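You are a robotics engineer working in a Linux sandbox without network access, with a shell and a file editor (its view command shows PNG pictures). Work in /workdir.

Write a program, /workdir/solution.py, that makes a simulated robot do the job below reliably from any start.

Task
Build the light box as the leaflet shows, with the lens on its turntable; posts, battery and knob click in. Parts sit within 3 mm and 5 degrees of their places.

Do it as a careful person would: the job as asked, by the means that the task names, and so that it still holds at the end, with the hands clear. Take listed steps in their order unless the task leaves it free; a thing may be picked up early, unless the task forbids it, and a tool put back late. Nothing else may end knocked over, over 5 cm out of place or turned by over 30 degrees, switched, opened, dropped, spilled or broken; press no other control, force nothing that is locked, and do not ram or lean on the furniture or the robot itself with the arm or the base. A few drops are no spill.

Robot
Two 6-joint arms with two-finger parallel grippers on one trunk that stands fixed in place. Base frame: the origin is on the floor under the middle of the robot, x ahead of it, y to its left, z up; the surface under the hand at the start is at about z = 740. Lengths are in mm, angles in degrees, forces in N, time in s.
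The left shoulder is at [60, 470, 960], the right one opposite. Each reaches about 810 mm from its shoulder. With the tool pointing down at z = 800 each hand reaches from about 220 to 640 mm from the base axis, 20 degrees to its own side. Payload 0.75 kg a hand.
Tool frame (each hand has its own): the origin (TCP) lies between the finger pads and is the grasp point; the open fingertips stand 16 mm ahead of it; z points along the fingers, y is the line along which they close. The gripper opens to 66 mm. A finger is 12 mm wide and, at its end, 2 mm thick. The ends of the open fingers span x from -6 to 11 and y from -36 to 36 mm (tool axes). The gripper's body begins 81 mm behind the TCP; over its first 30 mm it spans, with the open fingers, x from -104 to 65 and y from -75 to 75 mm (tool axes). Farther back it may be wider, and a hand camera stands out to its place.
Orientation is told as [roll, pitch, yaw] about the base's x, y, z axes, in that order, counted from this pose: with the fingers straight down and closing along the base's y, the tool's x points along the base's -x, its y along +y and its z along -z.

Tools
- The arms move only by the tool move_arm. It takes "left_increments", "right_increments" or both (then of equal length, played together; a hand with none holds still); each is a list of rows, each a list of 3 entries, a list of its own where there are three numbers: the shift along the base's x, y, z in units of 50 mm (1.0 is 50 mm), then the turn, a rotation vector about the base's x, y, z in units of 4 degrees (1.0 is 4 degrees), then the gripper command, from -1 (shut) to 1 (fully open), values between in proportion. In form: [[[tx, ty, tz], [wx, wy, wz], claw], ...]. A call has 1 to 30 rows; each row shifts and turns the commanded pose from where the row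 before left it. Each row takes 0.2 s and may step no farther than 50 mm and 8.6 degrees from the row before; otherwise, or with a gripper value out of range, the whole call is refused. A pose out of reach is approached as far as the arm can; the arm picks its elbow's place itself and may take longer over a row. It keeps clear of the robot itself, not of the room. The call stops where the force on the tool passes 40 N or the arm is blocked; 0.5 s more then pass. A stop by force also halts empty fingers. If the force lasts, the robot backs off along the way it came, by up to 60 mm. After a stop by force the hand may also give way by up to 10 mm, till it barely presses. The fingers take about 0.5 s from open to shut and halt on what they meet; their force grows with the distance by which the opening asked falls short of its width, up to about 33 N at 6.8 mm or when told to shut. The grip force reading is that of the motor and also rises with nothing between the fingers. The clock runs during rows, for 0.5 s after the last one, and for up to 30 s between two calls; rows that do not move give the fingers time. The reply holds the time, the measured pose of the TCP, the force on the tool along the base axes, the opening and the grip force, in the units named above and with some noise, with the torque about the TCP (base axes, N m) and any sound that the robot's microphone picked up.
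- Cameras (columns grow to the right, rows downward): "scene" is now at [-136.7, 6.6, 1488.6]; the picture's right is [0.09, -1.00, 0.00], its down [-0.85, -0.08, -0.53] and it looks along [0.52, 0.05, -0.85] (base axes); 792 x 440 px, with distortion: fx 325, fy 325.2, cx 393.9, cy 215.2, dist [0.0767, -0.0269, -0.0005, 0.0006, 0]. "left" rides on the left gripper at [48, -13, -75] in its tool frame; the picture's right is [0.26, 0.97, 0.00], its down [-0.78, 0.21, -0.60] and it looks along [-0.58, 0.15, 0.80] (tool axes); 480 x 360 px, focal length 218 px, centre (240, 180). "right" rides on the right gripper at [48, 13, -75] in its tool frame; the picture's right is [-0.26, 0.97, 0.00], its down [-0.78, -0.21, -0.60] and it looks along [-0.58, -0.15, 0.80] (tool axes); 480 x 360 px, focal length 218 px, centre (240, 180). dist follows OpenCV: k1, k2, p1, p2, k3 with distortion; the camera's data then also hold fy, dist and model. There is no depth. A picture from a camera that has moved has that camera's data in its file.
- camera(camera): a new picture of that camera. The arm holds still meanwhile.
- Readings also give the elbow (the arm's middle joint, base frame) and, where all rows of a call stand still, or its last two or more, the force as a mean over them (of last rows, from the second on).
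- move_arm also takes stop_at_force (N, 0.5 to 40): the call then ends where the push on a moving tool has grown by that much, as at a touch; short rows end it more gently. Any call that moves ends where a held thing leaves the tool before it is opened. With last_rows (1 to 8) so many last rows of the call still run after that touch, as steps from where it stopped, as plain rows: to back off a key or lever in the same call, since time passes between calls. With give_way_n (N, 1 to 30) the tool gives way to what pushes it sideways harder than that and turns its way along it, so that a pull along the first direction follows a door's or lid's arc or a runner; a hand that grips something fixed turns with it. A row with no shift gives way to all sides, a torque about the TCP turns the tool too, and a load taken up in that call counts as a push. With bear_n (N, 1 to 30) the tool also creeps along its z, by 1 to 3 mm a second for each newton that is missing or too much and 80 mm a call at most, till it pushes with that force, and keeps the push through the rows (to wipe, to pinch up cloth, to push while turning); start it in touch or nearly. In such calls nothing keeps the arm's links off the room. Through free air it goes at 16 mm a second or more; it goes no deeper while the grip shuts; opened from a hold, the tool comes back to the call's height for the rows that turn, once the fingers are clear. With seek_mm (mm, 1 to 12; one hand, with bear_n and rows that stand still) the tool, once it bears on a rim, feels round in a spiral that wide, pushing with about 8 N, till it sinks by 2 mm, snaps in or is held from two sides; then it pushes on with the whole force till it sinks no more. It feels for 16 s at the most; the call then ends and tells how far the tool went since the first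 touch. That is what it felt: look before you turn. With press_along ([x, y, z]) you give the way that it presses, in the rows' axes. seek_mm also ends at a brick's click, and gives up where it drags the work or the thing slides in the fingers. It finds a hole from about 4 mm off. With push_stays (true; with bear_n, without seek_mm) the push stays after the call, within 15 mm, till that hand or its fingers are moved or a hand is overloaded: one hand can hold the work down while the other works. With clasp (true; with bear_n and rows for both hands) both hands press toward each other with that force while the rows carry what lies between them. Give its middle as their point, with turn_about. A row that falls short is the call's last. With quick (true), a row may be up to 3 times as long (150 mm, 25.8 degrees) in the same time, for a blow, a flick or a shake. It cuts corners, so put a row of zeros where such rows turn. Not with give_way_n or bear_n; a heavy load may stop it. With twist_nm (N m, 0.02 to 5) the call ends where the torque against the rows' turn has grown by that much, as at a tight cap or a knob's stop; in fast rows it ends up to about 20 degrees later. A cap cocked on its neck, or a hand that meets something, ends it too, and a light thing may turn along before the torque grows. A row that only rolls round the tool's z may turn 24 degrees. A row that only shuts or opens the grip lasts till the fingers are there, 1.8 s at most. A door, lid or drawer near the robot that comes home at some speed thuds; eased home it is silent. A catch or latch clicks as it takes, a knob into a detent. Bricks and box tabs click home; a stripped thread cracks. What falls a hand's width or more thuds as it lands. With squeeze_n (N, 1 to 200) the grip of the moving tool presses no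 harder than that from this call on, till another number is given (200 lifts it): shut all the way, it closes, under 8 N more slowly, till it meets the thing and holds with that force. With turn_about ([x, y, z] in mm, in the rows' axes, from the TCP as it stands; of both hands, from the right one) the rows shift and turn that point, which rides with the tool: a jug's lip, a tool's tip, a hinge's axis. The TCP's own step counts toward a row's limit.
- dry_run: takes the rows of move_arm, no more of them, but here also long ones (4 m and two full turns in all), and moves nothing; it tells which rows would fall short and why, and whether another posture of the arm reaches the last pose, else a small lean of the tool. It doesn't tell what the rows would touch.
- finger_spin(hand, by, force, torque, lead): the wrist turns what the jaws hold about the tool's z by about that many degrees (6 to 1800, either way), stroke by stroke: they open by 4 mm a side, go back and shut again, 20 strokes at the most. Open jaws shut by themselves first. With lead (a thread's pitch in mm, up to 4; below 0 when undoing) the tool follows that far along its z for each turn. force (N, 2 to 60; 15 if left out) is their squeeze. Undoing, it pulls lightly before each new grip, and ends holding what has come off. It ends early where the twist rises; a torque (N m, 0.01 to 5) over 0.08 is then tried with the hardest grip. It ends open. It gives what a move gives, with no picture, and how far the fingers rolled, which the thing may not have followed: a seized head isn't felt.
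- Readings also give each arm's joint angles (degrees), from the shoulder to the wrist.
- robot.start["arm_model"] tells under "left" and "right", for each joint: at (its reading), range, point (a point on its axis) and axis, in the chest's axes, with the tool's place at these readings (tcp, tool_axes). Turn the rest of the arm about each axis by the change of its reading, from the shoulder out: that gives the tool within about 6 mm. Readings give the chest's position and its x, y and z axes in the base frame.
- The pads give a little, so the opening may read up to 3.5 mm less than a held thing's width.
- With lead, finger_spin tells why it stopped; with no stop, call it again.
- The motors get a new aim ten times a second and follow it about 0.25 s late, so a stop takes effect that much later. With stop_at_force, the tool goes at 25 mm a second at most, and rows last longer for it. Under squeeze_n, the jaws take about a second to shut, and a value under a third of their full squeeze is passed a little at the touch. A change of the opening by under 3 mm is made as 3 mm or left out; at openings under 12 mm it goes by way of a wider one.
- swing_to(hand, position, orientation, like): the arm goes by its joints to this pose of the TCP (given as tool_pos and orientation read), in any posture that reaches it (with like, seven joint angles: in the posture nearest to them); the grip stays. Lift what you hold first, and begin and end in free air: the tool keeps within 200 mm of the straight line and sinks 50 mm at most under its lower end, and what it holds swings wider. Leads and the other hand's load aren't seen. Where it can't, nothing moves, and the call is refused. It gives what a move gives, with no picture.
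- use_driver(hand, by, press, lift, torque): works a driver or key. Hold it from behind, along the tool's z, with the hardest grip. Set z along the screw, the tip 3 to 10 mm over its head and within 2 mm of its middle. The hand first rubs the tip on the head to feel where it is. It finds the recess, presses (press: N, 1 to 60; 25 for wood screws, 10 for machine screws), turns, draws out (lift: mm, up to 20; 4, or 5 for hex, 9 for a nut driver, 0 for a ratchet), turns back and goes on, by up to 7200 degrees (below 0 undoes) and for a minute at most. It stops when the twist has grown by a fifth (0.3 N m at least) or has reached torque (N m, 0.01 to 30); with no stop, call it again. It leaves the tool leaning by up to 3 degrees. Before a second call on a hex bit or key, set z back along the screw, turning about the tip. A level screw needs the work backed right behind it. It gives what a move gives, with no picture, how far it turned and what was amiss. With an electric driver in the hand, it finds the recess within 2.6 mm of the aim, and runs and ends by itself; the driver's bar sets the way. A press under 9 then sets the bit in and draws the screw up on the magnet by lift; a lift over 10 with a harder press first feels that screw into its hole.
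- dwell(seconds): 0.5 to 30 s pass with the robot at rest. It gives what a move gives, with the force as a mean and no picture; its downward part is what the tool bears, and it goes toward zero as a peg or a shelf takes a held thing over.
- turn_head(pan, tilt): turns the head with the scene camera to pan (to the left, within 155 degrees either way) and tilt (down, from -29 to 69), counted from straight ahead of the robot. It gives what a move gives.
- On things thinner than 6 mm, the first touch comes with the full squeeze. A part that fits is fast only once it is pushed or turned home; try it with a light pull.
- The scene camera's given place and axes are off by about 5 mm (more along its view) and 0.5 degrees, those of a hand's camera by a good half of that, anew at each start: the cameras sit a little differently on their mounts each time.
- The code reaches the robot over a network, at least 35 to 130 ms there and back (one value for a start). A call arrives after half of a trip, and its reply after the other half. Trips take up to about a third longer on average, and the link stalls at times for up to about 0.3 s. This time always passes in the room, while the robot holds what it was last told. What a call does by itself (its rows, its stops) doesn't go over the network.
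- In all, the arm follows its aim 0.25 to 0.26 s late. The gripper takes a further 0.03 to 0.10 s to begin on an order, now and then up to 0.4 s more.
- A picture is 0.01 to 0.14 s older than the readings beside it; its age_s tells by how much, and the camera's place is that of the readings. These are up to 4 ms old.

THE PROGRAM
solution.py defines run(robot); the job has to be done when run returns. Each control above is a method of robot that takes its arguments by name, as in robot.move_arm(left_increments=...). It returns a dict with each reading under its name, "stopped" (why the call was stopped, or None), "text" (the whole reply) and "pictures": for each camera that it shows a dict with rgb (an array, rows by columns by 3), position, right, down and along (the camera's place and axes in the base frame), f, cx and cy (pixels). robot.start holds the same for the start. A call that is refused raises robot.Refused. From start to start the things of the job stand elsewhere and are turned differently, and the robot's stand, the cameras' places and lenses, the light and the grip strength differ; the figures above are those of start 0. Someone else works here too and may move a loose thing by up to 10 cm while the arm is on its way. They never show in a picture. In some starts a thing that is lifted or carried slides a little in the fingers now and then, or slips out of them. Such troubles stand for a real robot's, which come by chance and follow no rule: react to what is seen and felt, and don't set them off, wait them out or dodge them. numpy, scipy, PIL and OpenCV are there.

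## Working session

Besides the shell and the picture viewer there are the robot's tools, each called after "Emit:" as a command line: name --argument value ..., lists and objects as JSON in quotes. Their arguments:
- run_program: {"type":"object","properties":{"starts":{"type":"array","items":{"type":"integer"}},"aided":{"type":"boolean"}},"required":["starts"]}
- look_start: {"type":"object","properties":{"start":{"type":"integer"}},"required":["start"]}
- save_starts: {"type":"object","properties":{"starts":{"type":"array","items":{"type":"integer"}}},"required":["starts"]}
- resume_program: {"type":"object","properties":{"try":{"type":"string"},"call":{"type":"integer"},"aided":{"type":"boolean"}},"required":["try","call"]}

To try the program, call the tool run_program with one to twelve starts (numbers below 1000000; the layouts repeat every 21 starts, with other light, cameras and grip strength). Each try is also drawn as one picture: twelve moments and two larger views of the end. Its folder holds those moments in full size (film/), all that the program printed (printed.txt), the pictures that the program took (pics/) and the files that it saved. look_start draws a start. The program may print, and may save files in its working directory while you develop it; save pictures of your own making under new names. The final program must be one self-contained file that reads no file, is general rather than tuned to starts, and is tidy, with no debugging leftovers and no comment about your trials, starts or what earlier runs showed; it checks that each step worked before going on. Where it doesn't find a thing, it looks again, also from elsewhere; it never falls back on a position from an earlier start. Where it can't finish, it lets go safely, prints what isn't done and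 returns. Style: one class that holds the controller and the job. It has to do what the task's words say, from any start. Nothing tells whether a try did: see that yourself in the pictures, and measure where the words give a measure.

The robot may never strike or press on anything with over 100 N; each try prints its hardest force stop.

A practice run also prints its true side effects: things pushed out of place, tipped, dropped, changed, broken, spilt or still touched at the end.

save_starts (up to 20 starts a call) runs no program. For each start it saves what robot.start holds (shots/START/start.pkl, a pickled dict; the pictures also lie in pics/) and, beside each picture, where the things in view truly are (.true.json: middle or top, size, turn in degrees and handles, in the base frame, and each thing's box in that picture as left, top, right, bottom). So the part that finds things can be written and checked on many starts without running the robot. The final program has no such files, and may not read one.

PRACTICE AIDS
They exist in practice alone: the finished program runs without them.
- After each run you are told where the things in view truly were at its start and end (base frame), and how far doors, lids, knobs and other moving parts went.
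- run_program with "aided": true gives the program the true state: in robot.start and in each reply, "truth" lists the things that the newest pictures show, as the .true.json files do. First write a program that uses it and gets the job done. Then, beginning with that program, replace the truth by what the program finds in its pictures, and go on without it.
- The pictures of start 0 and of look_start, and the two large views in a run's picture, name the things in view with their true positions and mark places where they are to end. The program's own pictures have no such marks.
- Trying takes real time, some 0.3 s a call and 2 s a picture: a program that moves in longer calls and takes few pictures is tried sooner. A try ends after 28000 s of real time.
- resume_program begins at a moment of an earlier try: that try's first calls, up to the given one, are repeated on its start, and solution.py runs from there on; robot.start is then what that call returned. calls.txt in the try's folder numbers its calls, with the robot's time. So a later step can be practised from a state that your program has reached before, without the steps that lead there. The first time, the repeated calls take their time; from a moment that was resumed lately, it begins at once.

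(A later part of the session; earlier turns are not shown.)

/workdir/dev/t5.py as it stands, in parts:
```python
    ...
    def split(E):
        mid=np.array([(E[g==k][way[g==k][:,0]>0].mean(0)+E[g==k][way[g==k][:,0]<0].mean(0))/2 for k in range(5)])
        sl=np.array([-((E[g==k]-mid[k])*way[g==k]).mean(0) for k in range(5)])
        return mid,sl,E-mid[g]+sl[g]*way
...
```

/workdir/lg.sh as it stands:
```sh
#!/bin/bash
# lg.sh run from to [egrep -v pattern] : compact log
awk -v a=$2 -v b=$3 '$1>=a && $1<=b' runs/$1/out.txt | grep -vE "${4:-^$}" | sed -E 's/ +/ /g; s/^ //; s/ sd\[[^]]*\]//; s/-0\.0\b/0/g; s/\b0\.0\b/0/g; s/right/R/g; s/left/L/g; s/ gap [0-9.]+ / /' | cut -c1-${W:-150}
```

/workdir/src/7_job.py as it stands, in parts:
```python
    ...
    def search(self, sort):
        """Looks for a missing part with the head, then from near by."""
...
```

View /tmp/o.png

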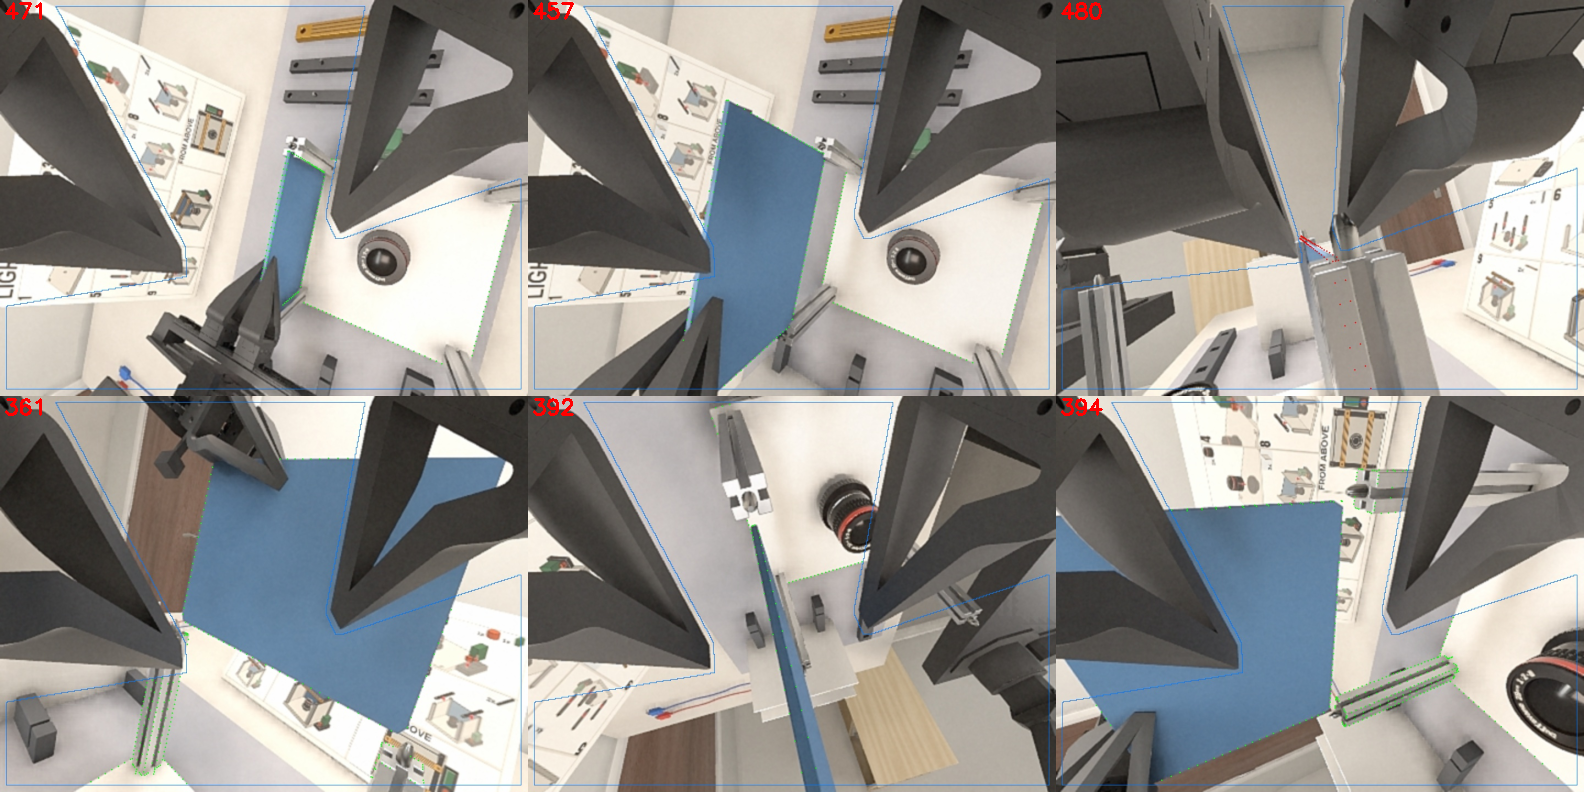

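```bash
cd /workdir; cat > /tmp/pan.py <<'E'
import re,sys
# compact: per insertion attempt of panels, lowest feet + feet at entry
for s in sys.argv[1:]:
    L=open(f'/workdir/runs/{s}/out.txt').read().split('\n'); step=None; out=[]; att=None; err=''
    def flush():
        global att
        if att: 
            e=[f for n,f in att if 133<min(f[2],f[5])<147] or [att[-1][1]]; f=min(e,key=lambda f:abs(min(f[2],f[5])-141)); lo=min(att,key=lambda a:max(a[1][2],a[1][5]))
            k=0 if step==8 else 1
            out.append('%d:(%+.1f %+.1f|%+.1f)%s->%.0f'%(att[0][0],abs(f[k])-95,abs(f[3+k])-95,(f[1-k]+f[4-k])/2,'',max(lo[1][2],lo[1][5])))
        att=None
    for l in L:
        w=l.split()
        if len(w)<3 or not w[0].isdigit(): continue
        if w[2]=='=====':
            flush(); st=int(w[3])
            if st!=step and 8<=st<=10: out.append('\n  step%d'%st)
            step=st
        if step is None or not 8<=step<=10: continue
        m=re.search(r'feet\[([^]]*)\]',l)
        if m and w[2] in('steer','bear'):
            f=list(map(float,m.group(1).split()))
            if len(f)==6: att=(att or [])+[(int(w[0]),f)]
        elif w[2]=='slide' or w[2]=='MEASURED': flush()
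        if w[2]=='MEASURED': out.append('M'+re.search(r'\[.*\]',l).group(0)+('' if 'sure True' in l else 'unsure'))
        if w[2]=='>' and w[3]=='insert': out.append('I'+w[4][0])
        if w[2]=='>' and w[3] in('pick','hand_over'): out.append(w[3][0]+l[l.index('pad'):].replace('pad','').replace(' way','').replace('.00',''))
    flush(); print(s,' '.join(out))
E
python3 /tmp/pan.py 023_start{85,86,88,89,91,92,95,97,99,100,104}
```

```text
023_start85 
  step8 p[-24 -0 125][0.87 -0 -0.50] Il 367:(-0.4 -0.7|+0.3)->137 384:(-1.9 -0.7|-0.3)->145 399:(+1.1 +0.7|-0.1)->8 426:(+1.3 +0.8|-1.8)->141 438:(+1.3 -0.9|-1.5)->142 451:(+0.3 +1.0|+0.7)->9 M[3.3 8.4 1.8] p[24 -0 125][-0.87 -0 -0.50] p[24 0 125][-0.87 0 -0.50] p[24 -0 125][-0.87 0 -0.50] p[24 -0 125][-0.87 0 -0.50] 
  step9 p[-24 -0 125][0.50 -0 -0.87] h[12 0 125][-0.71 0 -0.71] Ir 537:(+0.3 +0.1|+0.4)->1 M[3.2 -0.1 0.2] p[0 -0 125][-0.26 0 -0.97] Ir 576:(-0.1 +0.6|-0.5)->2 M[4.6 -0.5 0.2] p[0 0 125][-0.26 -0 -0.97] Ir 615:(-0.3 +0.1|+0.0)->134 632:(-0.2 +0.9|-0.6)->1 M[2.5 0.5 0.8] 
  step10 p[-0 0 125][0.38 -0 -0.92] Il 676:(+0.4 -0.7|+0.2)->1 704:(-0.4 -1.0|+0.7)->143 727:(-0.6 -0.8|-0.2)->1 754:(+0.1 -1.5|-0.1)->141 774:(+0.2 +0.3|-0.5)->2 M[4.0 2.4 0.8] p[-0 0 125][0.38 -0 -0.92] Il 815:(-2.2 -3.5|-0.2)->140 831:(+0.5 -0.6|-1.3)->141 846:(-3.1 -3.0|+1.5)->141 861:(+0.1 -1.0|+0.1)->141 879:(+0.4 -0.9|-0.2)->141 893:(+0.4 +0.1|-0.8)->2 M[2.9 0.7 0.3] p[-0 -0 125][0.38 0 -0.92] Il 931:(-1.7 -2.1|+1.5)->141 944:(+0.9 +0.7|-0.7)->2 975:(+0.0 -0.1|-0.4)->141 992:(-0.2 -1.3|-0.1)->141 1010:(+0.8 -0.3|-0.2)->2 M[3.9 2.6 0.6] p[-0 0 125][0.38 0 -0.92] Il 1048:(-1.3 -1.5|+0.2)->143 1064:(+0.2 -0.4|+0.3)->1 M[3.2 -0.4 0.2] p[-0 0 125][0.38 -0 -0.92] Il
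023_start86 
  step8 p[-24 -0 125][0.97 -0 -0.26] Il 400:(-1.3 -1.3|-0.2)->30 h[24 -0 125][-0.79 0 -0.61] Ir 453:(+2.9 +2.6|-1.3)->146 468:(+0.7 -0.1|-0.6)->2 M[0.5 1.0 0.6] 
  step9 p[-24 -0 125][0.50 0 -0.87] h[12 0 125][-0.71 0 -0.71] Ir 526:(+0.6 -1.1|+2.3)->140 545:(+0.1 -0.1|-0.1)->3 M[1.4 -2.3 1.8] 
  step10 p[-24 -0 125][0.50 -0 -0.87] Il 594:(+0.7 +0.4|+0.0)->1 Il 626:(-1.7 -1.2|+0.0)->140 642:(-0.5 -0.4|+0.1)->141 657:(+0.6 +0.5|-0.1)->2 690:(-0.9 -0.4|+0.3)->1 M[0.5 1.4 1.8]
023_start88 
  step8 p[-24 0 125][0.79 0 -0.61] Il 458:(+0.0 +0.3|+0.0)->1 M[0.4 2.7 2.1] 
  step9 p[-24 -0 125][0.92 -0 -0.38] Il 504:(-0.6 -0.5|-0.1)->22 M[16.0 22.0 4.9] p[-12 0 125][0.38 -0 -0.92] p[-24 -0 125][0.92 -0 -0.38] Il 562:(-0.8 -1.1|+0.0)->141 576:(+2.4 +2.6|+0.3)->141 594:(+0.5 +0.3|+0.0)->138 607:(+0.8 +1.3|+0.1)->137 622:(-0.2 +0.4|+0.4)->142 634:(+0.7 +0.8|+0.8)->139 650:(+0.0 +1.1|-0.4)->139 665:(-0.3 +1.1|+1.2)->143 Il 678:(+0.2 +0.7|+1.2)->142 695:(-0.4 +0.1|+2.2)->141 707:(+1.6 +1.7|-0.2)->141 725:(-0.2 +0.4|+1.3)->139 742:(+0.2 +0.2|+1.8)->142 759:(+0.4 +0.4|+1.3)->142 774:(-0.7 +0.0|+1.4)->142 790:(+0.9 +0.2|+1.7)->142 Il 809:(-0.2 +0.2|+1.7)->142 819:(-0.1 +0.3|+1.6)->142 833:(+2.2 +2.5|+0.4)->142 851:(+0.1 +0.8|+0.2)->139 863:(+1.3 +1.1|+0.2)->139 874:(+0.8 +1.3|+0.7)->142 885:(-0.5 -0.5|+3.2)->143 904:(-0.6 -0.3|+0.5)->138 Il 926:(+222.2 +214.3|+103.0)->-17 
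  step10 p[-0 -0 125][0.13 0 -0.99] Il 966:(+0.5 -0.2|+1.1)->144 980:(-0.2 -0.3|+0.8)->1 M[3.1 -0.9 0.5] p[-0 -0 125][0.13 0 -0.99] Il 1019:(-0.6 -1.2|+1.2)->144 1033:(-1.7 -1.8|+1.4)->142 1049:(+0.2 -1.1|+0.4)->1 1074:(+0.2 +0.1|-0.4)->1 M[4.5 0.2 2.1] p[-0 -0 125][0.13 0 -0.99]
023_start89 
  step8 p[-24 -0 125][0.71 -0 -0.71] Il 299:(+1.1 +0.5|-0.3)->5 M[3.0 4.1 1.4] p[-36 -0 125][0.71 0 -0.71] Il 348:(-0.1 +0.8|+0.1)->138 362:(+0.3 +0.2|+0.2)->0 M[2.5 1.4 0.5] 
  step9 p[-24 0 125][0.92 -0 -0.38] Il 405:(+0.2 -0.5|+1.5)->140 420:(-2.0 -1.0|+1.5)->142 434:(-0.7 -0.3|+0.3)->24 M[14.2 22.5 1.0] p[-12 -0 125][0.38 0 -0.92] p[-24 -0 125][0.92 -0 -0.38] Il 487:(-0.8 -1.0|+1.6)->140 504:(-0.3 -0.1|+1.5)->140 518:(-1.4 -0.3|-0.6)->139 534:(+0.5 +0.9|+1.4)->141 547:(+0.5 -0.3|+2.4)->143 563:(+0.7 -0.3|+1.2)->141 578:(+0.0 +0.3|+1.2)->143 593:(+0.0 -0.1|+0.2)->139 Il 613:(+0.0 +0.0|+0.8)->140 626:(+0.3 +0.7|+0.4)->140 639:(-0.4 -1.1|+0.2)->139 655:(+2.0 +0.9|+0.7)->142 675:(+0.0 +1.1|+1.4)->143 688:(+0.1 -1.0|-0.6)->140 703:(+0.6 +0.6|+1.6)->142 716:(+0.3 -0.6|+1.5)->138 Il 735:(-0.8 +0.3|-0.2)->139 750:(+0.0 +0.2|+1.4)->144 763:(+0.1 -0.8|+1.7)->141 775:(+0.5 -0.1|-1.1)->138 793:(+2.0 +0.1|+0.2)->143 808:(-0.7 -0.4|+2.4)->144 818:(+0.6 -0.5|+0.0)->139 831:(+0.7 +0.4|-0.5)->139 Il 852:(+220.2 +227.2|+48.1)->-17 
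  step10 p[-0 -0 125][0.13 0 -0.99] Il 895:(+0.0 +0.4|+1.0)->1 M[18.9 3.8 3.7] p[-12 -0 125][0.13 0 -0.99] Il 937:(+0.9 +0.1|-0.8)->141 954:(+0.9 +0.4|+0.9)->0 M[1.8 -0.4 1.2]
023_start91 
  step8 p[-24 0 125][0.79 0 -0.61] Il 450:(+1.1 +2.5|+1.5)->138 468:(-1.2 -0.7|+0.9)->141 480:(+1.3 +1.8|-0.2)->141 494:(+0.0 -0.2|+0.2)->2 M[1.7 1.0 0.3] 
  step9 p[-12 -0 125][0.50 -0 -0.87] h[24 0 125][-0.71 0 -0.71] Ir 548:(+0.1 +0.5|+1.3)->142 568:(+0.0 +0.1|+0.6)->2 M[1.2 0.2 0.3] 
  step10 p[0 -0 125][0.38 -0 -0.92] Il 608:(-0.2 -1.1|+0.5)->141 623:(+0.6 +0.5|+0.4)->1 M[3.6 -0.1 0.2] p[-0 -0 125][0.38 -0 -0.92] Il 656:(-0.9 -0.6|+0.7)->1 M[3.4 0.6 0.3] p[-0 -0 125][0.38 -0 -0.92] Il 693:(-0.4 -2.1|+0.0)->141 708:(+0.0 +0.4|+0.6)->2 M[7.5 0.5 1.4] p[-0 0 125][0.38 -0 -0.92] Il 754:(+0.6 -0.2|+0.1)->1 M[7.7 0.8 0.4] p[-0 0 125][0.38 -0 -0.92] Il 793:(-0.4 -0.1|+0.1)->1 M[1.2 0.9 0.3]
023_start92 
  step8 p[-12 -0 125][0.50 -0 -0.87] h[24 0 125][-0.71 0 -0.71] Ir 392:(+0.1 +0.4|+1.6)->142 403:(+1.5 +1.3|+1.7)->141 416:(-0.4 -0.2|+1.0)->1 M[1.4 1.6 3.7] 
  step9 p[-24 -0 125][0.61 -0 -0.79] h[24 0 125][-0.50 0 -0.87] Ir 472:(-0.2 +0.3|+0.4)->2 M[2.2 -0.0 0.5] 
  step10 p[-12 -0 125][0.71 -0 -0.71] Il 516:(-0.3 -0.5|-0.2)->2 M[7.4 -0.2 0.7] p[-24 0 125][0.50 0 -0.87] Ir 563:(+0.3 +0.5|-0.5)->0 M[3.7 2.3 0.4] p[-24 -0 125][0.50 0 -0.87] Ir 601:(+0.2 +1.0|-0.3)->3 Ir h[12 0 125][-0.61 0 -0.79] Il 655:(-0.8 -0.5|-0.3)->0 M[6.9 1.3 0.8] 
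  step9
023_start95 
  step8 p[-36 0 125][0.79 0 -0.61] Il 367:(+1.8 +3.2|-1.4)->142 383:(+0.7 +0.7|-0.8)->141 396:(-0.5 +0.0|-0.7)->140 408:(-0.4 -0.3|-0.3)->1 M[2.5 -1.6 2.4] p[24 0 125][-0.87 0 -0.50] p[36 0 125][-0.79 0 -0.61] Ir 463:(-0.5 -0.2|-1.1)->141 477:(+1.2 +1.5|+0.0)->1 M[1.3 1.1 0.4] 
  step9 p[-24 0 125][0.50 -0 -0.87] h[12 0 125][-0.71 0 -0.71] Ir 543:(+0.6 +0.6|+2.7)->143 559:(+0.7 +0.6|-0.3)->141 575:(+1.2 +1.0|+3.2)->144 592:(+1.0 +0.1|+0.3)->2 M[2.8 0.3 0.3] p[0 -0 125][-0.13 0 -0.99] Ir 633:(+0.7 +0.6|+0.0)->142 647:(+1.0 +1.0|+0.9)->139 659:(+0.8 -0.1|-0.7)->1 M[3.2 1.9 2.0] p[0 -0 125][-0.13 0 -0.99] Ir 699:(+0.7 +0.2|+0.1)->1 M[3.0 -1.0 0.4] p[0 0 125][-0.13 -0 -0.99] Ir 736:(+0.9 +0.5|-0.1)->134 757:(+0.9 +0.1|-0.2)->1 786:(+0.1 +0.7|-0.4)->141 798:(+0.1 +0.3|-0.7)->1 M[2.2 1.5 2.1] 
  step10 p[-0 -0 125][0.50 -0 -0.87] Il 840:(-0.9 +0.1|+0.3)->1 M[3.8 -0.4 3.4] p[-0 -0 125][0.50 0 -0.87] Il 881:(-1.0 -1.9|+0.7)->141 897:(+0.0 -0.1|-1.0)->2 927:(+0.0 -1.0|-1.0)->2 M[3.4 -0.8 0.2] p[0 0 125][0.50 0 -0.87] Il 973:(-0.5 -0.7|-0.4)->1 998:(-1.2 -1.4|+0.8)->141 1014:(-0.1 -2.1|-0.8)->141 1030:(-1.3 -2.8|+0.3)->141 1047:(-1.2 -1.1|-0.4)->141 1060:(-1.1 -2.0|-0.4)->138 1078:(-0.9 -1.0|-0.2)->2
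023_start97 
  step8 p[-36 -0 125][0.87 0 -0.50] Il 499:(+1.2 +2.3|-1.5)->141 511:(+0.8 +0.3|+0.0)->8 M[3.2 5.7 1.3] p[24 0 125][-0.87 0 -0.50] p[36 0 125][-0.87 0 -0.50] p[24 0 125][-0.87 -0 -0.50] p[24 -0 125][-0.87 -0 -0.50] 
  step9 p[-24 0 125][0.61 0 -0.79] h[12 0 125][-0.61 0 -0.79] Ir 605:(+0.7 -0.3|+0.9)->2 M[2.9 0.1 0.5] p[0 -0 125][-0.13 0 -0.99] Ir 655:(+1.1 +0.4|+0.4)->141 670:(+0.7 +0.0|+0.1)->138 686:(+0.5 +0.5|+0.6)->1 M[2.7 -0.2 0.4] p[0 -0 125][-0.13 0 -0.99] Ir 723:(+0.5 +1.0|+0.1)->140 741:(+0.1 +0.3|-0.5)->1 M[0.6 1.7 1.7] 
  step10 p[-24 -0 125][0.61 -0 -0.79] Il 787:(-0.1 -0.1|-0.2)->1 M[1.8 1.0 1.0] 
  step9 
  step10
023_start99 
  step8 p[-24 0 125][0.87 -0 -0.50] Il 413:(+1.0 +1.3|-0.1)->142 424:(-0.5 +0.7|-0.1)->141 437:(+0.0 -0.1|-1.5)->142 451:(-0.4 +1.4|-0.9)->9 M[4.0 9.0 1.7] p[-36 0 125][0.87 -0 -0.50] Il 498:(+0.9 +1.7|-1.0)->141 514:(+0.6 +0.5|+0.4)->1 M[3.0 4.7 1.1] p[24 -0 125][-0.87 0 -0.50] p[24 -0 125][-0.87 0 -0.50] Ir 570:(+1.9 +0.7|-0.9)->141 584:(+1.1 -0.1|-0.4)->141 599:(+2.2 +0.9|+1.3)->141 614:(-0.4 -0.5|+0.2)->0 M[13.6 1.6 0.9] p[24 -0 125][-0.87 0 -0.50] 
  step9 p[-24 0 125][0.50 0 -0.87] h[12 0 125][-0.71 0 -0.71] Ir 687:(-1.0 -0.7|+1.4)->141 703:(+1.0 +0.7|+0.1)->1 M[0.4 1.5 0.9] 
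  step10 p[-12 0 125][0.61 -0 -0.79] Il 750:(-0.1 +0.1|+1.0)->2 M[2.8 0.6 0.2] p[-12 0 125][0.61 0 -0.79] Il 797:(-0.3 -0.4|+0.4)->2 826:(-0.9 -0.1|+0.1)->1 M[5.3 0.7 0.3] p[-12 0 125][0.61 -0 -0.79] Il 870:(+1.5 +0.7|+0.1)->140 889:(+1.0 +1.4|-0.5)->1 M[2.5 0.4 0.5] p[-12 0 125][0.61 -0 -0.79] Il 927:(-0.4 -1.5|+0.0)->141 944:(-0.2 +0.5|-0.1)->136 960:(+0.8 +0.1|+1.2)->1 M[0.4 1.0 0.3]
023_start100 
  step8 p[-36 0 125][0.87 -0 -0.50] Il 581:(+0.6 +1.8|+0.7)->8 M[4.7 3.7 2.2] p[-36 0 125][0.87 0 -0.50] p[-36 -0 125][0.87 0 -0.50] 
  step9 p[-24 -0 125][0.50 -0 -0.87] h[12 0 125][-0.71 0 -0.71] Ir 666:(-1.7 -0.5|+1.3)->141 686:(+0.8 -0.3|+1.4)->1 M[1.0 3.9 1.1] p[12 0 125][-0.26 -0 -0.97] Ir 727:(+0.1 +0.3|+0.4)->2 M[4.5 3.6 1.4] p[12 0 125][-0.26 0 -0.97] Ir 765:(-0.4 +0.2|+0.9)->1 795:(-0.1 +0.2|+1.1)->1 M[3.7 2.4 1.5] p[12 0 125][-0.26 -0 -0.97] Ir 833:(-0.7 -0.8|+1.4)->145 847:(-0.2 -0.1|+1.0)->1 M[2.2 -1.0 0.9] 
  step10 p[-12 -0 125][0.38 -0 -0.92] Il 891:(-0.1 -1.0|+0.6)->140 909:(-0.3 +0.1|+0.6)->2 M[0.3 0.9 0.5]
023_start104 
  step8 p[-24 0 125][0.92 -0 -0.38] Ir 310:(+0.5 +0.0|+1.4)->22 M[3.8 21.0 1.8] p[-12 -0 125][0.71 -0 -0.71] p[-12 -0 125][0.61 -0 -0.79] Ir 366:(+0.7 +0.1|+0.2)->1 M[0.6 3.2 1.5] p[-12 -0 125][0.61 -0 -0.79] Ir 405:(+0.9 +1.2|-0.4)->0 M[2.0 2.6 3.3] 
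  step9 p[-24 -0 125][0.50 -0 -0.87] h[12 0 125][-0.71 0 -0.71] Ir 458:(-0.2 -0.5|-0.2)->1 M[1.3 -1.3 0.2] 
  step10 p[-24 -0 125][0.97 -0 -0.26] Il 499:(+0.8 +0.3|+0.1)->42 520:(-0.9 -0.2|+0.3)->141 538:(-1.6 -0.7|+0.5)->141 550:(+0.3 -0.1|+0.3)->32 575:(-0.2 -0.5|+0.6)->137 595:(-0.6 -0.6|+1.3)->142 607:(-1.4 -1.0|-0.1)->141 622:(-0.5 -1.6|+1.5)->142 Il 638:(-1.1 -1.4|+1.8)->142 655:(-0.4 -0.3|-0.2)->35 681:(-0.2 +0.2|+1.7)->141 697:(-0.6 -1.2|+1.3)->141 715:(+1.5 +0.6|-0.6)->141 730:(+0.7 +0.3|+0.0)->134 749:(+0.8 +0.2|+0.6)->142 762:(-0.1 +0.6|-0.4)->141 Il 781:(+0.9 +1.6|-0.2)->140 795:(-0.4 +0.5|-0.3)->37 825:(+1.0 -0.2|+0.9)->37 856:(+0.4 -0.4|+0.3)->41 887:(-1.6 -0.6|+0.2)->141 901:(+0.4 -0.4|+0.6)->40 922:(+0.7 +0.4|+0.8)->43 949:(+0.8 +0.3|-0.8)->46 Il 978:(+0.3 +0.3|+0.0)->142 992:(+0.0 +0.5|-0.6)->46 1015:(+0.9 +0.6|+0.4)->143 1032:(-0.1 -0.4|-0.4)->48 Il 1055:(+0.3 +1.0|+0.2)->140 h[12 -0 125][-0.13 0 -0.99] h[12 -0 125][-0.13 0 -0.99] h[12 -0 125][-0.13 0 -0.99] h[12 -0 125][-0.13 0 -0.99] 1074:(+1.2 +0.4|-0.8)->48
```

```bash
cd /workdir; cat > cl.sh <<'E'
#!/bin/bash
# cl.sh run from to [extra exclude]: very compact log
W=${W:-150} ./lg.sh $1 $2 $3 "fit .* deck|way |fit . tool|fit .* post${4:+|$4}" | sed -E 's/ short \[[^]]*\]//; s/steer (.) err \[[^]]*\]/st\1/; s/slide (.) \[[^]]*\]/sl\1/; s/^([0-9]+) [0-9]+ /\1 /; s/uncertainty/u/; s/fit (.) /f\1 /; s/ chi[0-9]+//'
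E
chmod +x cl.sh; ./cl.sh 023_start89 976 1101
```

```text
976 fR diffuser n134 met0.70 [0.6 -0.4 -0.7 -0.1 -0.1 0.1] err[1.6 0.4 -1.9] t0
976 MEASURED diffuser [1.8 -0.4 1.2] sure True clicked False
976 ===== 11 rail deck [443.9 42.5 769.1 0.1 -0.1 -1.7]
976 > examine rail
979 detect rail 0.53 [51.0 -255.5 -14.0] yaw0
979 fR rail n112 met0.93 [8.3 0.5 -1.0 0 0.2 -0.1] err[0.5 1.1 -5.1] t0
979 > examine rail
981 detect rail 0.54 [79.5 -206.0 -14.0] yaw0
981 fR rail n160 met0.79 BOLD(0.59) [-20.2 0.9 -0.7 0 0.1 -0.2] err[0.6 1.0 -5.1] t0
981 > pick cost9.9 pad[-24 -0 10] way[0.38 -0.00 -0.92]
982 gap R 34.0 -> 33.5
984 fR rail n115 met0.83 BOLD(0.41) [-16.4 14.6 -0.5 0 0 -0.3] err[-16.3 -35.2 -5.0] t0
985 slR F [-3 -4 2] 
986 stR F [-2 -3 2] 
987 stR F [-2 -2 3] 
988 gap R 0 -> 16.9
989 slR F [-0 1 -4] feet[-46.6 -244.7 6.2 143.2 -237.1 4.8]
990 fR rail n58 met0.76 [-1.5 0.4 -2.9 -0.1 1.0 0.2] err[-18.7 -33.6 17.4] t0
990 > change_grip R
990 > hand_over R cost3.5 pad[12 0 10] way[-0.71 0.00 -0.71]
993 fR rail n60 met0.77 [-1.4 0 -0.4 0 -0.2 0.1] err[-8.7 48.3 -2.9] t7
994 gap L 34.0 -> 33.8
996 fL rail n80 met0.56 [-0.8 0.2 0.8 0.1 -0.4 0] err[-8.6 47.5 -2.0] t7
997 slL F [-2 2 -1] 
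998 stL F [-0 0 2] 
999 stL F [-0 -0 2] 
1000 gap L 0 -> 16.9
1002 gap R 34.0 -> 33.8
1003 slR F [1 2 -2] 
1004 fL rail n36 met0.76 BOLD(0.57) [0.2 0.6 0.9 3.0 -1.2 -0.4] err[-9.2 47.3 -1.2] t7
1004 > insert L
1008 fL rail n37 met0.57 [0.2 -0.2 0.5 0.1 -1.1 -0.2] err[-49.3 2.1 -7.0] t2
1008 u 8.33
1010 gap R 66.0 -> 65.8
1011 fR rail n133 met0.53 [-5.7 0 -0.2 -0.6 1.6 0.3] err[-44.7 2.2 -6.5] t2
1011 u 0.95
1013 fR rail n53 met0.79 [0 -0.1 -0.1 -0.1 0 0] err[-44.3 2.1 -7.3] t2
1013 u 0.78
1014 slL F [3 -6 -2] feet[95.4 96.1 164.8 -94.6 96.7 164.4]
1015 fR rail n57 met0.84 [0 -0.1 -0.1 -0.2 0 0] err[-44.4 1.9 -6.5] t2
1016 stL F [0 -0 2] feet[95.6 96.4 161.7 -94.3 96.8 157.9]
1017 stL F [-1 0 2] feet[94.2 95.0 158.0 -95.7 95.2 154.4]
1018 stL F [-2 3 2] feet[95.0 94.3 151.8 -95.0 94.5 148.4]
1019 stL F [-3 4 3] feet[96.3 92.9 151.5 -93.6 93.1 147.4]
1020 fR rail n62 met0.90 [0 -0.2 -0.6 -0.2 0.1 0.1] err[-44.7 1.6 -8.1] t2
1021 bear 6 feet[93.3 94.2 142.9 -96.7 95.1 144.4] F [0 1 3] gap 16.9
1022 fR rail n62 met0.85 [-0.5 -0.5 1.1 -0.2 3.2 0.6] err[-44.3 2.6 -10.2] t5
1023 stL F [-3 5 1] feet[96.0 94.3 149.0 -93.9 92.2 141.8]
1024 fR rail n62 met0.87 [0 -0.2 -0.8 -0.2 0.3 0.1] err[-44.1 2.8 -10.4] t4
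1025 bear 6 feet[94.5 95.4 141.0 -95.5 95.7 140.8] F [2 -3 6] gap 16.9
1026 fR rail n61 met0.84 [-0.4 -0.4 0.9 -0.2 2.4 0.5] err[-44.2 3.2 -12.2] t6
1027 stL F [-4 4 1] feet[96.3 95.4 145.2 -93.6 92.6 140.2]
1028 fR rail n62 met0.87 [-0.1 -0.1 -0.7 -0.2 0.5 0.1] err[-43.7 3.4 -13.0] t5
1029 bear 6 feet[96.0 95.7 140.3 -94.0 94.5 140.0] F [2 -4 6] gap 16.9
1030 fR rail n61 met0.90 [-0.3 -0.2 0.7 -0.1 1.9 0.2] err[-43.8 3.7 -13.2] t5
1031 stL F [-3 3 2] feet[97.1 95.9 143.4 -92.8 92.5 140.6]
1032 fR rail n59 met0.92 [-0.1 0 -0.4 0 0.7 0] err[-43.8 3.4 -13.4] t5
1033 bear 6 feet[96.5 96.0 139.5 -93.5 94.8 139.4] F [2 -3 8] gap 16.9
1034 fR rail n61 met0.88 [-0.3 -0.2 0.9 -0.1 1.6 0.1] err[-43.2 4.8 -13.7] t5
1035 bear 12 feet[96.6 96.3 139.9 -93.4 94.9 139.5] F [-0 2 13] gap 16.9
1036 stL F [-3 4 1] feet[96.5 95.2 136.8 -93.4 91.6 143.8]
1038 fR rail n57 met0.85 [-0.5 0 0.5 0 2.4 0.3] err[-44.2 4.2 -13.1] t5
1040 gap L 34.0 -> 33.8
1041 slL F [1 -1 -2] 
1042 fL rail n98 met0.40 REJECT [-2.2 4.0 -0.4 -0.8 0.3 -1.4] err[-48.2 34.2 62.9] t128
1043 fR rail n85 met0.30 REJECT [0 -1.9 0.8 0.2 -0.3 -1.7] err[-48.2 34.2 62.9] t128
1045 gap L 66.0 -> 65.8
1046 fL rail n122 met0.28 REJECT [-0.3 0 -2.1 0 -1.7 -1.6] err[-48.2 34.2 62.9] t128
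1046 MEASURED rail [3.5 2.9 2.1] sure False clicked False
1046 > recover
1046 ===== 11 rail deck [444.3 43.4 769.2 0.1 -0.1 -1.5]
1046 > examine rail
1048 detect rail 0.37 [33.9 71.2 6.0] yaw52
1048 detect rail 0.69 [54.9 56.2 6.0] yaw0
1048 fL rail n76 met0.62 BOLD(0.38) [23.4 -1.1 1.8 -1.5 2.4 -5.9] err[20.7 -5.7 -78.3] t128
1048 > pick cost10.3 pad[-36 -0 10] way[0.26 -0.00 -0.97]
1049 gap R 34.0 -> 33.8
1052 fR rail n65 met0.97 BOLD(0.85) [0.5 -0.2 -0.2 0 0 0.5] err[-0.4 -0.6 -5.2] t0
1053 slR F [-4 -3 1] 
1054 stR F [-4 -3 2] 
1055 stR F [-3 -4 1] 
1056 gap R 0 -> 16.9
1057 slR F [1 0 -4] feet[-31.8 -210.8 5.3 158.1 -204.0 3.7]
1058 fR rail n52 met1.00 [-0.7 0.1 -2.7 -0.1 1.1 -0.3] err[-0.8 -0.3 -7.9] t1
1058 > change_grip R
1058 > hand_over R cost3.3 pad[12 0 10] way[-0.71 0.00 -0.71]
1061 fR rail n52 met1.00 [-0.2 -0.5 1.9 0 -1.6 -0.3] err[0.7 -0.1 -7.2] t15
1062 gap L 34.0 -> 33.8
1065 fL rail n75 met0.80 [0.9 -0.2 -0.8 0.9 0.7 0.4] err[0.5 0.6 -7.1] t14
1066 slL F [6 -8 4] 
1067 stL F [5 -7 3] 
1068 stL F [-0 0 2] 
1069 gap L 0 -> 16.9
1071 gap R 34.0 -> 33.8
1072 slR F [1 1 -3] 
1073 fL rail n34 met0.89 [0 0.1 0.4 0 0.5 -0.6] err[0.2 0.7 -6.6] t14
1073 > insert L
1076 fL rail n35 met0.59 [0 0 0 0 -0.4 0.1] err[-2.2 -0.4 -6.7] t1
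1076 u 2.51
1078 gap R 66.0 -> 65.8
1079 fR rail n89 met0.91 [-1.3 -0.2 0 -0.1 -0.3 -0.1] err[-1.6 0.1 -6.5] t1
1079 u 0.78
1080 slL F [3 -6 -1] feet[93.8 96.2 165.3 -96.2 96.7 165.0]
1081 fR rail n89 met0.91 [-0.2 -0.2 -0.1 -0.1 -0.1 0] err[-0.5 14.5 -6.9] t0
1082 stL F [-2 4 0] feet[94.8 92.7 161.5 -95.1 92.0 159.0]
1083 stL F [-0 0 -3] feet[96.1 95.7 159.9 -93.9 95.6 159.2]
1084 stL F [-0 -0 1] feet[93.8 95.1 150.6 -96.1 93.4 146.0]
1085 stL F [-2 3 0] feet[94.6 95.2 144.3 -95.4 94.0 140.7]
1086 fR rail n69 met0.90 [-0.1 -0.1 -0.6 -0.2 -0.5 0] err[0.8 14.2 -7.1] t1
1087 stL F [-3 4 2] feet[95.4 94.0 142.7 -94.6 93.1 140.5]
1088 bear 6 feet[95.6 92.4 140.3 -94.4 93.4 139.8] F [-0 -2 9] gap 16.9
1089 stL F [-1 -0 8] feet[95.6 91.9 139.6 -94.4 93.9 140.1]
1091 fR rail n64 met0.90 [-0.3 -0.4 0.2 -0.2 0.3 0.2] err[0.1 15.0 -7.5] t0
1093 gap L 34.0 -> 33.8
1094 slL F [3 -4 -2] 
1095 fL rail n77 met0.30 REJECT [-1.5 -1.5 -0.1 0.1 0 -1.5] err[-44.9 62.0 62.5] t129
1096 fR rail n85 met0.37 REJECT [0 0.6 -0.3 0 0.1 0.5] err[-44.9 62.0 62.5] t129
1098 gap L 66.0 -> 65.8
1099 fL rail n122 met0.45 [3.7 -4.8 1.7 0.4 -1.8 1.2] err[-48.1 66.1 63.9] t129
1099 MEASURED rail [2.7 1.9 1.8] sure True clicked False
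1099 > recover
1099 ===== 11 rail deck [443.7 29.2 769.2 0.1 -0.1 -1.6]
1099 > pick cost1.1 pad[0 0 10] way[-0.00 -0.00 -1.00]
1101 GUARD
1101 END
```

```bash
cd /workdir; W=130 ./lg.sh 023_start89 1076 1099 "way |fit . tool|slide|steer|bear|gap"; cat src/4_belief.py
```

```text
1076 1578 fit L deck n18 met0.50 chi0 [0.1 0.1 0 0 0 0] 
1076 1578 fit L rail n35 met0.59 chi0 [0 0 0 0 -0.4 0.1] err[-2.2 -0.4 -6.7] t1
1076 1578 uncertainty 2.51
1079 1582 fit R deck n84 met0.56 chi1 [-0.2 -0.7 0 -0.1 0 -0.1] 
1079 1582 fit R post n43 met0.56 chi0 [-0.2 0.1 0.1 0 0 0] err[0.8 0.1 -0.1] t0
1079 1582 fit R post n88 met0.44 REJECT chi0 [0.1 0.2 0.1 0 0 0] err[-0.3 0 0.2] t0
1079 1582 fit R post n176 met0.74 chi0 [0.2 0.1 -0.2 0 0 0] err[0.5 -0.2 0.4] t0
1079 1582 fit R post n69 met0.62 chi0 [-0.1 0.1 0.3 0 0 0] err[-0.7 -0.2 0.1] t0
1079 1582 fit R rail n89 met0.91 chi1 [-1.3 -0.2 0 -0.1 -0.3 -0.1] err[-1.6 0.1 -6.5] t1
1079 1582 uncertainty 0.78
1081 1583 fit R deck n85 met0.66 BOLD(0.55) chi6 [-0.3 -14.4 -0.2 0 0 -0.2] 
1081 1583 fit R rail n89 met0.91 chi0 [-0.2 -0.2 -0.1 -0.1 -0.1 0] err[-0.5 14.5 -6.9] t0
1086 1588 fit R deck n82 met0.79 chi0 [0 0 0 0 0 0] 
1086 1588 fit R rail n69 met0.90 chi0 [-0.1 -0.1 -0.6 -0.2 -0.5 0] err[0.8 14.2 -7.1] t1
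1091 1592 fit R deck n81 met0.79 chi0 [0.1 -0.1 0 0 0 0] 
1091 1592 fit R rail n64 met0.90 chi1 [-0.3 -0.4 0.2 -0.2 0.3 0.2] err[0.1 15.0 -7.5] t0
1095 1596 fit L deck n53 met0.26 REJECT chi0 [0 -0.3 0.1 0 0 0] 
1095 1596 fit L rail n77 met0.30 REJECT chi3 [-1.5 -1.5 -0.1 0.1 0 -1.5] err[-44.9 62.0 62.5] t129
1096 1596 fit R deck n85 met0.81 chi1 [0.2 0 0 0 0 0] 
1096 1596 fit R rail n85 met0.37 REJECT chi0 [0 0.6 -0.3 0 0.1 0.5] err[-44.9 62.0 62.5] t129
1099 1601 fit L deck n32 met0.94 chi0 [-0.1 -0.1 0 0 0 0.1] 
1099 1601 fit L rail n122 met0.45 chi19 [3.7 -4.8 1.7 0.4 -1.8 1.2] err[-48.1 66.1 63.9] t129
1099 1601 MEASURED rail [2.7 1.9 1.8] sure True clicked False
1099 1601 > recover
1099 1601 ===== 11 rail deck [443.7 29.2 769.2 0.1 -0.1 -1.6]
1099 1601 > pick cost1.1 pad[0 0 10] way[-0.00 -0.00 -1.00]
# ---------------------------------------------------------------- the job

DRIFT = [0.7, 0.7, 0.7, 0.15, 0.15, 0.15]  # what an arm's error changes by from posture to posture
SLIDE = np.array([1.5, 0.4, 1.5, 0.4, 1.5, 0.4])  # how a part may shift between the pads
KNOCK = np.array([6, 6, 0.01, 0.01, 0.01, 2])  # how a thing may shift on its support
FIXED = [0.01] * 6


def strain(arm, q, leeway=0):
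    """Cost of postures; infinite beyond the joints' limits."""
    q = q - arm.offset
    over = np.stack([(42 - q[..., 2]) / 10, (30 - q[..., 4]) / 8, (q[..., 4] - 105) / 8,
                     (np.abs(q[..., 3]) - 120) / 25, (np.abs(q[..., 5]) - 135) / 20], -1)
    allowed = ((q > LOWEST_JOINTS - leeway * SPARE) & (q < HIGHEST_JOINTS + leeway * SPARE)).all(-1)
    return np.where(allowed, (np.maximum(over, 0)**2).sum(-1), np.inf)


def cheapest(costs, surcharge, chunk=48, patience=30):
    """Index and total of the least cost, working out the dear surcharge only where it can matter."""
    order = np.argsort(costs)[:np.isfinite(costs).sum()]
    best, least = None, np.inf
    for at in range(0, min(len(order), chunk * patience), chunk):
        some = order[at:at + chunk]
        if costs[some[0]] + 0.3 >= least:
            break
        totals = costs[some] + surcharge(some)
        if totals.min() < least:
            best, least = some[totals.argmin()], totals.min()
    return best, least


def best_of(plans):
    return min((plan for plan in plans if plan), key=lambda plan: plan.cost, default=None)


def apart(a, a_radii, b, b_radii):
    """The least gap between two sets of balls."""
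    squares = dot(a, a)[..., :, None] + dot(b, b)[..., None, :] - 2 * a @ np.swapaxes(b, -1, -2)
    return (np.sqrt(np.maximum(squares, 0)) - a_radii[:, None] - b_radii).min((-1, -2))


def opening(width):
    return np.minimum(width + 16, WIDEST)


class LightBoxBuilder:
    """Sees, plans and moves. A step that goes wrong raises an error and is tried again."""

    def __init__(self, robot):
        self.robot = robot
        self.random = np.random.default_rng(0)
        self.nodes, self.cov = [], np.zeros((0, 0))
        self.arms = [self.new_arm("left", -1), self.new_arm("right", 1)]
        self.neck = self.new_node("neck", None, frame(), FIXED)
        self.head = self.new_node("scene", self.neck, frame(), [5, 5, 8, 0.6, 0.6, 0.6])
        self.deck = self.new_node("deck", None, frame(), FIXED, edges=DECK_EDGES, solids=DECK_SOLIDS)
        self.board = self.new_node("board", None, frame(), FIXED, solids=BOARD_SOLIDS)
        self.parts, self.illusions = [], []
        self.clicked = False
        for sort, T in RACKED:
            self.new_part(sort, T, [1, 0.7, 0.7, 0.7, 0.7, 2 if sort is POST else 0.5]).sure = True
        self.take_readings(robot.start)
        for arm in self.arms:
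            self.rest(arm)

    # ------------------------------------------------------------ what is where

    def new_node(self, name, parent, T, spread, **more):
        """A frame that hangs on another one and takes six numbers of the filter's state."""
        at = len(self.cov)
        node = Record(name=name, parent=parent, T=T, at=slice(at, at + 6), arm=None, solids=None, tint=np.zeros(3), fast=False)
        vars(node).update(more)
        self.cov = np.pad(self.cov, (0, 6))
        self.nodes.append(node)
        self.doubt(node, spread)
        return node

    def new_arm(self, name, side):
        arm = Record(name=name, side=side, offset=np.zeros(6), claw=1.0, load=None, width=0.0, hand=hand_balls(side))
        arm.hand[:, 3] += np.where(arm.hand[:, 4] == 0, 4, 1.2 - arm.hand[:, 2] / 40)
        arm.joints = self.new_node("joints", None, frame(), [1, 1, 1, 2.5, 2.5, 4], arm=arm)
        arm.flange = self.new_node("flange", arm.joints, frame(), [1.5, 1.5, 1.5, 0.3, 0.3, 0.3])
        arm.tool = self.new_node("fingers", arm.flange, frame(), DRIFT, edges=finger_edges(WIDEST), fast=True)
        arm.camera = self.new_node(name, arm.tool, camera_mount(side), [2.5, 2.5, 2.5, 0.3, 0.3, 0.3])
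        return arm

    def new_part(self, sort, T, spread):
        part = self.new_node(sort.name, self.board, T, spread, kind=sort, edges=sort.edges, solids=sort.solids,
                             tint=sort.tint, place=None, sure=False)
        self.parts.append(part)
        return part

    def other(self, arm):
        return self.arms[arm is self.arms[0]]

    def held(self, body):
        return any(body.parent is arm.tool for arm in self.arms)

    def ground(self, points):
        """Height of table, board, rack or deck under points in the board's frame."""
        T = inv(self.deck.T) @ self.board.T
        return np.maximum(top_of(BOARD_SOLIDS, points), top_of(DECK_SOLIDS[:2], points[..., :2] @ T[:2, :2].T + T[:2, 3]))

    def posture(self, arm):
        return arm.read + arm.offset

    def world(self, node):
        if node.arm:
            return links(node.arm.side, self.posture(node.arm))[-1]
        return node.T if node.parent is None else self.world(node.parent) @ node.T

    def doubt(self, node, spread, about=frame(), anew=False):
        """Widens, or sets anew, the uncertainty of a node, by spreads along the axes of `about`."""
        if anew:
            self.cov[node.at], self.cov[:, node.at] = 0, 0
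        carry = adjoint(about)
        self.cov[node.at, node.at] += carry @ np.diag(np.square(spread)) @ carry.T

    def hang(self, part, parent, spread, about):
        """Makes a part ride with another frame; `about` is given in the base frame."""
        T = self.world(part)
        part.parent, part.T = parent, inv(self.world(parent)) @ T
        self.doubt(part, spread, inv(T) @ about, anew=True)

    def influence(self, node, into):
        """How the filter's state moves a node, as a step of the frame `into`."""
        A = np.zeros((6, len(self.cov)))
        while node is not None:
            if node.arm:
                A[:, node.at] = joint_steps(node.arm.side, self.posture(node.arm), into)
            else:
                A[:, node.at] = adjoint(inv(into) @ self.world(node))
            node = node.parent
        return A

    def uncertainty(self, part):
        """How far a part's feet may lie from where they are thought to be over the deck; height counts half."""
        spreads = []
        for foot in frame(put(self.world(part), part.kind.feet)):
            A = (self.influence(part, foot) - self.influence(self.deck, foot))[:3] * [[1], [1], [0.5]]
            spreads.append(np.linalg.eigvalsh(A @ self.cov @ A.T)[-1])
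        return np.sqrt(max(spreads))

    def correct(self, change):
        for node in self.nodes:
            if node.arm:
                node.arm.offset = node.arm.offset + change[node.at]
            else:
                node.T = node.T @ twist(change[node.at])

    def take_readings(self, reply):
        for arm in self.arms:
            axes = Rotation.from_euler("xyz", reply[arm.name + "_orientation"], degrees=True).as_matrix()
            arm.read = joints_for(arm.side, frame(reply[arm.name + "_tool_pos"], axes) @ pointing(0, 0))
            arm.gap = reply[arm.name + "_finger_gap"]

    # ------------------------------------------------------------ seeing

    def take_picture(self, arm=None):
        """A view through a hand's camera, or through the head's."""
        camera = arm.camera if arm else self.head
        picture = self.robot.camera(camera=camera.name)["pictures"][camera.name]
        axes = np.array([picture["right"], picture["down"], picture["along"]]).T
        T = frame(picture["position"], Rotation.from_matrix(axes).as_matrix())
        view = Record(camera=camera, arm=arm, image=cv2.GaussianBlur(picture["rgb"].astype(np.float32), (0, 0), 0.6),
                      focal=np.array([picture["f"], picture.get("fy", picture["f"])]), dist=picture.get("dist"),
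                      centre=np.array([picture["cx"], picture["cy"]]) - 0.5)
        view.free = np.pad(np.ones(np.subtract(view.image.shape[:2], 12), np.float32), 6)
        if arm:
            arm.read = joints_for(arm.side, T @ inv(camera_mount(arm.side)))
        else:
            self.neck.T = T
        return view

    def look(self, arm=None, *bodies):
        """Takes a picture and fits the deck and some bodies to it. Gives the view with each body's share of edges met."""
        view = self.take_picture(arm)
        if arm:
            self.mask_fingers(view)
        self.doubt(self.deck, [0.15, 0.15, 0.001, 0.001, 0.001, 0.03])
        view.met = [self.fit(view, body) for body in (self.deck,) + bodies][1:]
        return view

    def mask_fingers(self, view):
        fingers = np.ones_like(view.free)
        for way in (-1, 1):
            corners = (np.vstack([FINGER, FINGER_ROOT]) + [0, view.arm.gap / 2, 0]) * [1, way, 1]
            blank_out(fingers, project(view, put(inv(view.camera.T), corners)))
        view.free *= cv2.erode(fingers, np.ones((7, 7)))

    def blockers(self, but=None):
        """Balls of the arms that may stand in a line of sight."""
        sets = [self.balls(arm, self.posture(arm), arm.gap) for arm in self.arms if arm is not but]
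        return np.vstack([np.c_[centres, radii] for centres, radii in sets])

    def edges_in_view(self, view, body, T):
        edges = body.edges[facing(inv(T)[:3, 3], body.edges)[0]]
        points = put(T, edges[:, :3])
        edges = edges[(points[:, 2] > 15) & (sample(view.free, project(view, points)) > 0.99)]
        if body.solids is not None:
            eye = self.world(view.camera)
            room = self.room(body, more=[(eye @ T, body.solids)] * (len(body.solids) > 1))
            edges = edges[~hidden(eye[:3, 3], put(eye @ T, edges[:, :3]), room, self.blockers(view.arm))]
        return edges

    def match(self, view, body, T, cov):
        """The step, within cov, that lays a body at T on its edges in a view, and how many of them it meets."""
        edges = self.edges_in_view(view, body, T)
        if len(edges) >= 12:
            step = search_edges(view, T, edges, body.tint, cov, self.random)
            edges = self.edges_in_view(view, body, T @ twist(step))
        if len(edges) >= 12:
            step, after, met = fit_edges(view, T, edges, body.tint, cov, step)
            if step @ np.linalg.solve(cov, step) < 45:
                return Record(step=step, cov=after, met=met, count=met * len(edges))
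        return Record(met=0.0, count=0)

    def mishap(self, body):
        """The covariance of a shift that a body may have suffered unnoticed."""
        if self.held(body):
            carry = adjoint(inv(body.T) @ frame(PAD)) * SLIDE * 5
            carry[:, 4] *= max(1, 70 / body.solids[0, 3:6].max())
        else:
            carry = adjoint(frame(axes=body.T[:3, :3].T)) * KNOCK
        return carry @ carry.T

    def expect(self, view, body):
        """Where a body is thought to be before a camera, how the filter's state moves it there, and the covariance."""
        there = self.world(body)
        A = self.influence(body, there) - self.influence(view.camera, there)
        return inv(self.world(view.camera)) @ there, A, A @ self.cov @ A.T + 1e-6 * np.eye(6)

    def fit(self, view, body, least=0.45):
        """Corrects the state by a body's edges in a view, if enough of them are met. Gives their share, or 0."""
        T, A, cov = self.expect(view, body)
        match, bold, mishap = self.match(view, body, T, cov), None, self.mishap(body)
        if match.met < (0.66 if self.held(body) else 0.88) and not body.fast:
            bold = self.match(view, body, T, cov + mishap)
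            if bold.met > max(match.met + 0.1, 0.6) and bold.count > max(match.count + 4, 25):
                self.cov[body.at, body.at] += mishap
                match, cov = bold, cov + mishap
        if match.met < least:
            return 0.0
        gain = np.linalg.solve(cov, A @ self.cov).T
        for _ in range(3):
            self.correct(gain @ untwist(inv(self.world(body)) @ self.world(view.camera) @ T @ twist(match.step)))
        self.cov -= gain @ (cov - match.cov) @ gain.T
        self.cov = (self.cov + self.cov.T) / 2
        if match is bold and self.held(body):
            self.cov[body.at, body.at] += mishap / 9
        return match.met

    def turn_battery(self, view, part):
        """Tells the battery's sides apart by its outline, its ends by the label and the seam, and its faces by the label."""
        def marks_seen(T):
            way = np.sign(inv(T)[1, 3])
            points = grid(np.arange(4, 60, 0.5), [13 * way], np.arange(-20, 21, 2))[:, ::-1]
            face = np.log(sample(view.image.min(2), project(view, put(T, points))) + 30).reshape(-1, 21)
            rows, white = np.median(face, 1), face > np.median(face) + 0.35
            seam = max(abs(rows[k - 3] + rows[k + 3] - 2 * rows[k]) - abs(rows[k - 3] - rows[k + 3]) for k in range(19, 28))
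            return 3 * (white[58:98].mean() - white[14:54].mean()) + min(seam, 0.2), white[58:98].mean() > 0.04, way

        middle, first, cov, choices = frame(part.kind.middle), part.T, self.cov.copy(), []
        for turn in middle @ spin(Y, [0, 90, 180, 270]) @ inv(middle):
            self.turn_over(part, turn)
            T, _, prior = self.expect(view, part)
            if (match := self.match(view, part, T, prior)).met:
                merit, labelled, way = marks_seen(T @ twist(match.step))
                face = spin(Z, 180 * (labelled == (way > 0)))
                choices.append(Record(cost=-match.met - merit, turn=turn @ face))
            part.T, self.cov = first, cov.copy()
        if choices:
            self.turn_over(part, best_of(choices).turn)

    def turn_over(self, part, turn):
        """Gives a part's frame another place in the part."""
        part.T, carry = part.T @ turn, adjoint(inv(turn))
        self.cov[part.at] = carry @ self.cov[part.at]
        self.cov[:, part.at] = self.cov[:, part.at] @ carry.T

    def unexplained(self, view):
        """The pixels on which neither the robot nor a known raised thing lies."""
        mask, back = view.free.copy(), inv(self.world(view.camera))
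        placed = [(self.world(part), part.solids) for part in self.parts]
        placed += [(base.T, base.solids[1:] * [1, 1, 0, 1, 1, 0, 1] + [0, 0, -8, 0, 0, 12, 0]) for base in (self.deck, self.board)]
        for T, solids in placed:
            for solid in solids:
                points = put(back @ T, skin([solid + [0, 0, 0, 2, 2, 1, 0]], max(solid[3:6]) / 2))
                if points[:, 2].min() > 10:
                    blank_out(mask, project(view, points))
        balls = self.blockers(view.arm)
        points = put(back, balls[:, :3])
        for pixel, depth, radius in zip(project(view, points), points[:, 2], balls[:, 3]):
            if depth > radius and norm(pixel) < 3000:
                cv2.circle(mask, pixel.round().astype(int), int(view.focal[0] * (radius + 8) / depth) + 1, 0, -1)
        return mask

    def detect(self, view, sort, spots):
        """The resting pose, at one of some spots of the board's frame, that best covers a patch of a part's colour."""
        to_camera = inv(self.world(view.camera)) @ self.board.T
        spots = np.c_[spots, self.ground(spots)]
        view.span = int(np.clip(90 * view.focal[0] / np.median(norm(put(to_camera, spots))), 5, 200))
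        mask = self.unexplained(view)
        layers = np.dstack([likeness(view, sort.colour) * mask, mask])
        best, most = None, 0.0
        for rest in sort.rests:
            solid = sort.solids[0]
            middle, floor = put(rest, [sort.middle])[0], put(rest, skin(sort.solids))[:, 2].min()
            rest = shift(-middle[0], -middle[1], -floor) @ rest
            body = put(rest, skin([solid - [0, 0, 0, 1.5, 1.5, 1.5, 0]], 5))
            inside, size = body[self.random.permutation(len(body))[:48]], np.abs(body[:, :2]).max()
            hull = circle(solid[3], 0)[::3, :3] if solid[6] else grid([-1, 1], [-1, 1], [0]) * solid[3:6]
            hull = put(rest, np.vstack([hull + solid[:3] + way * solid[5] * Z for way in (-1, 1)]))
            lit = sample(layers, project(view, put(to_camera, spots + body.mean(0))))[:, 0]
            near = spots[np.argsort(-lit)[:min(2500, (lit > 0.15).sum())]]
            for yaw in [0] if solid[6] and abs(rest[2, 2]) > 0.9 else np.arange(0, 180, 300 / (size + 10)):
                poses = to_camera @ frame(near) @ spin(Z, yaw)
                within = sample(layers, project(view, put(poses, inside))).mean(1)
                around, shares = borders(project(view, put(poses, hull)), 1 + 4 * view.focal[0] / norm(poses[:, :3, 3]))
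                without = (sample(layers, around) * shares[..., None]).sum((0, 2))
                merit = within[:, 0] / np.maximum(within[:, 1], 0.7) - without[:, 0] / np.maximum(without[:, 1], 0.3)
                if len(near) and merit.max() > most:
                    best, most = frame(near[merit.argmax()]) @ spin(Z, yaw) @ rest, merit.max()
        return best, most
```

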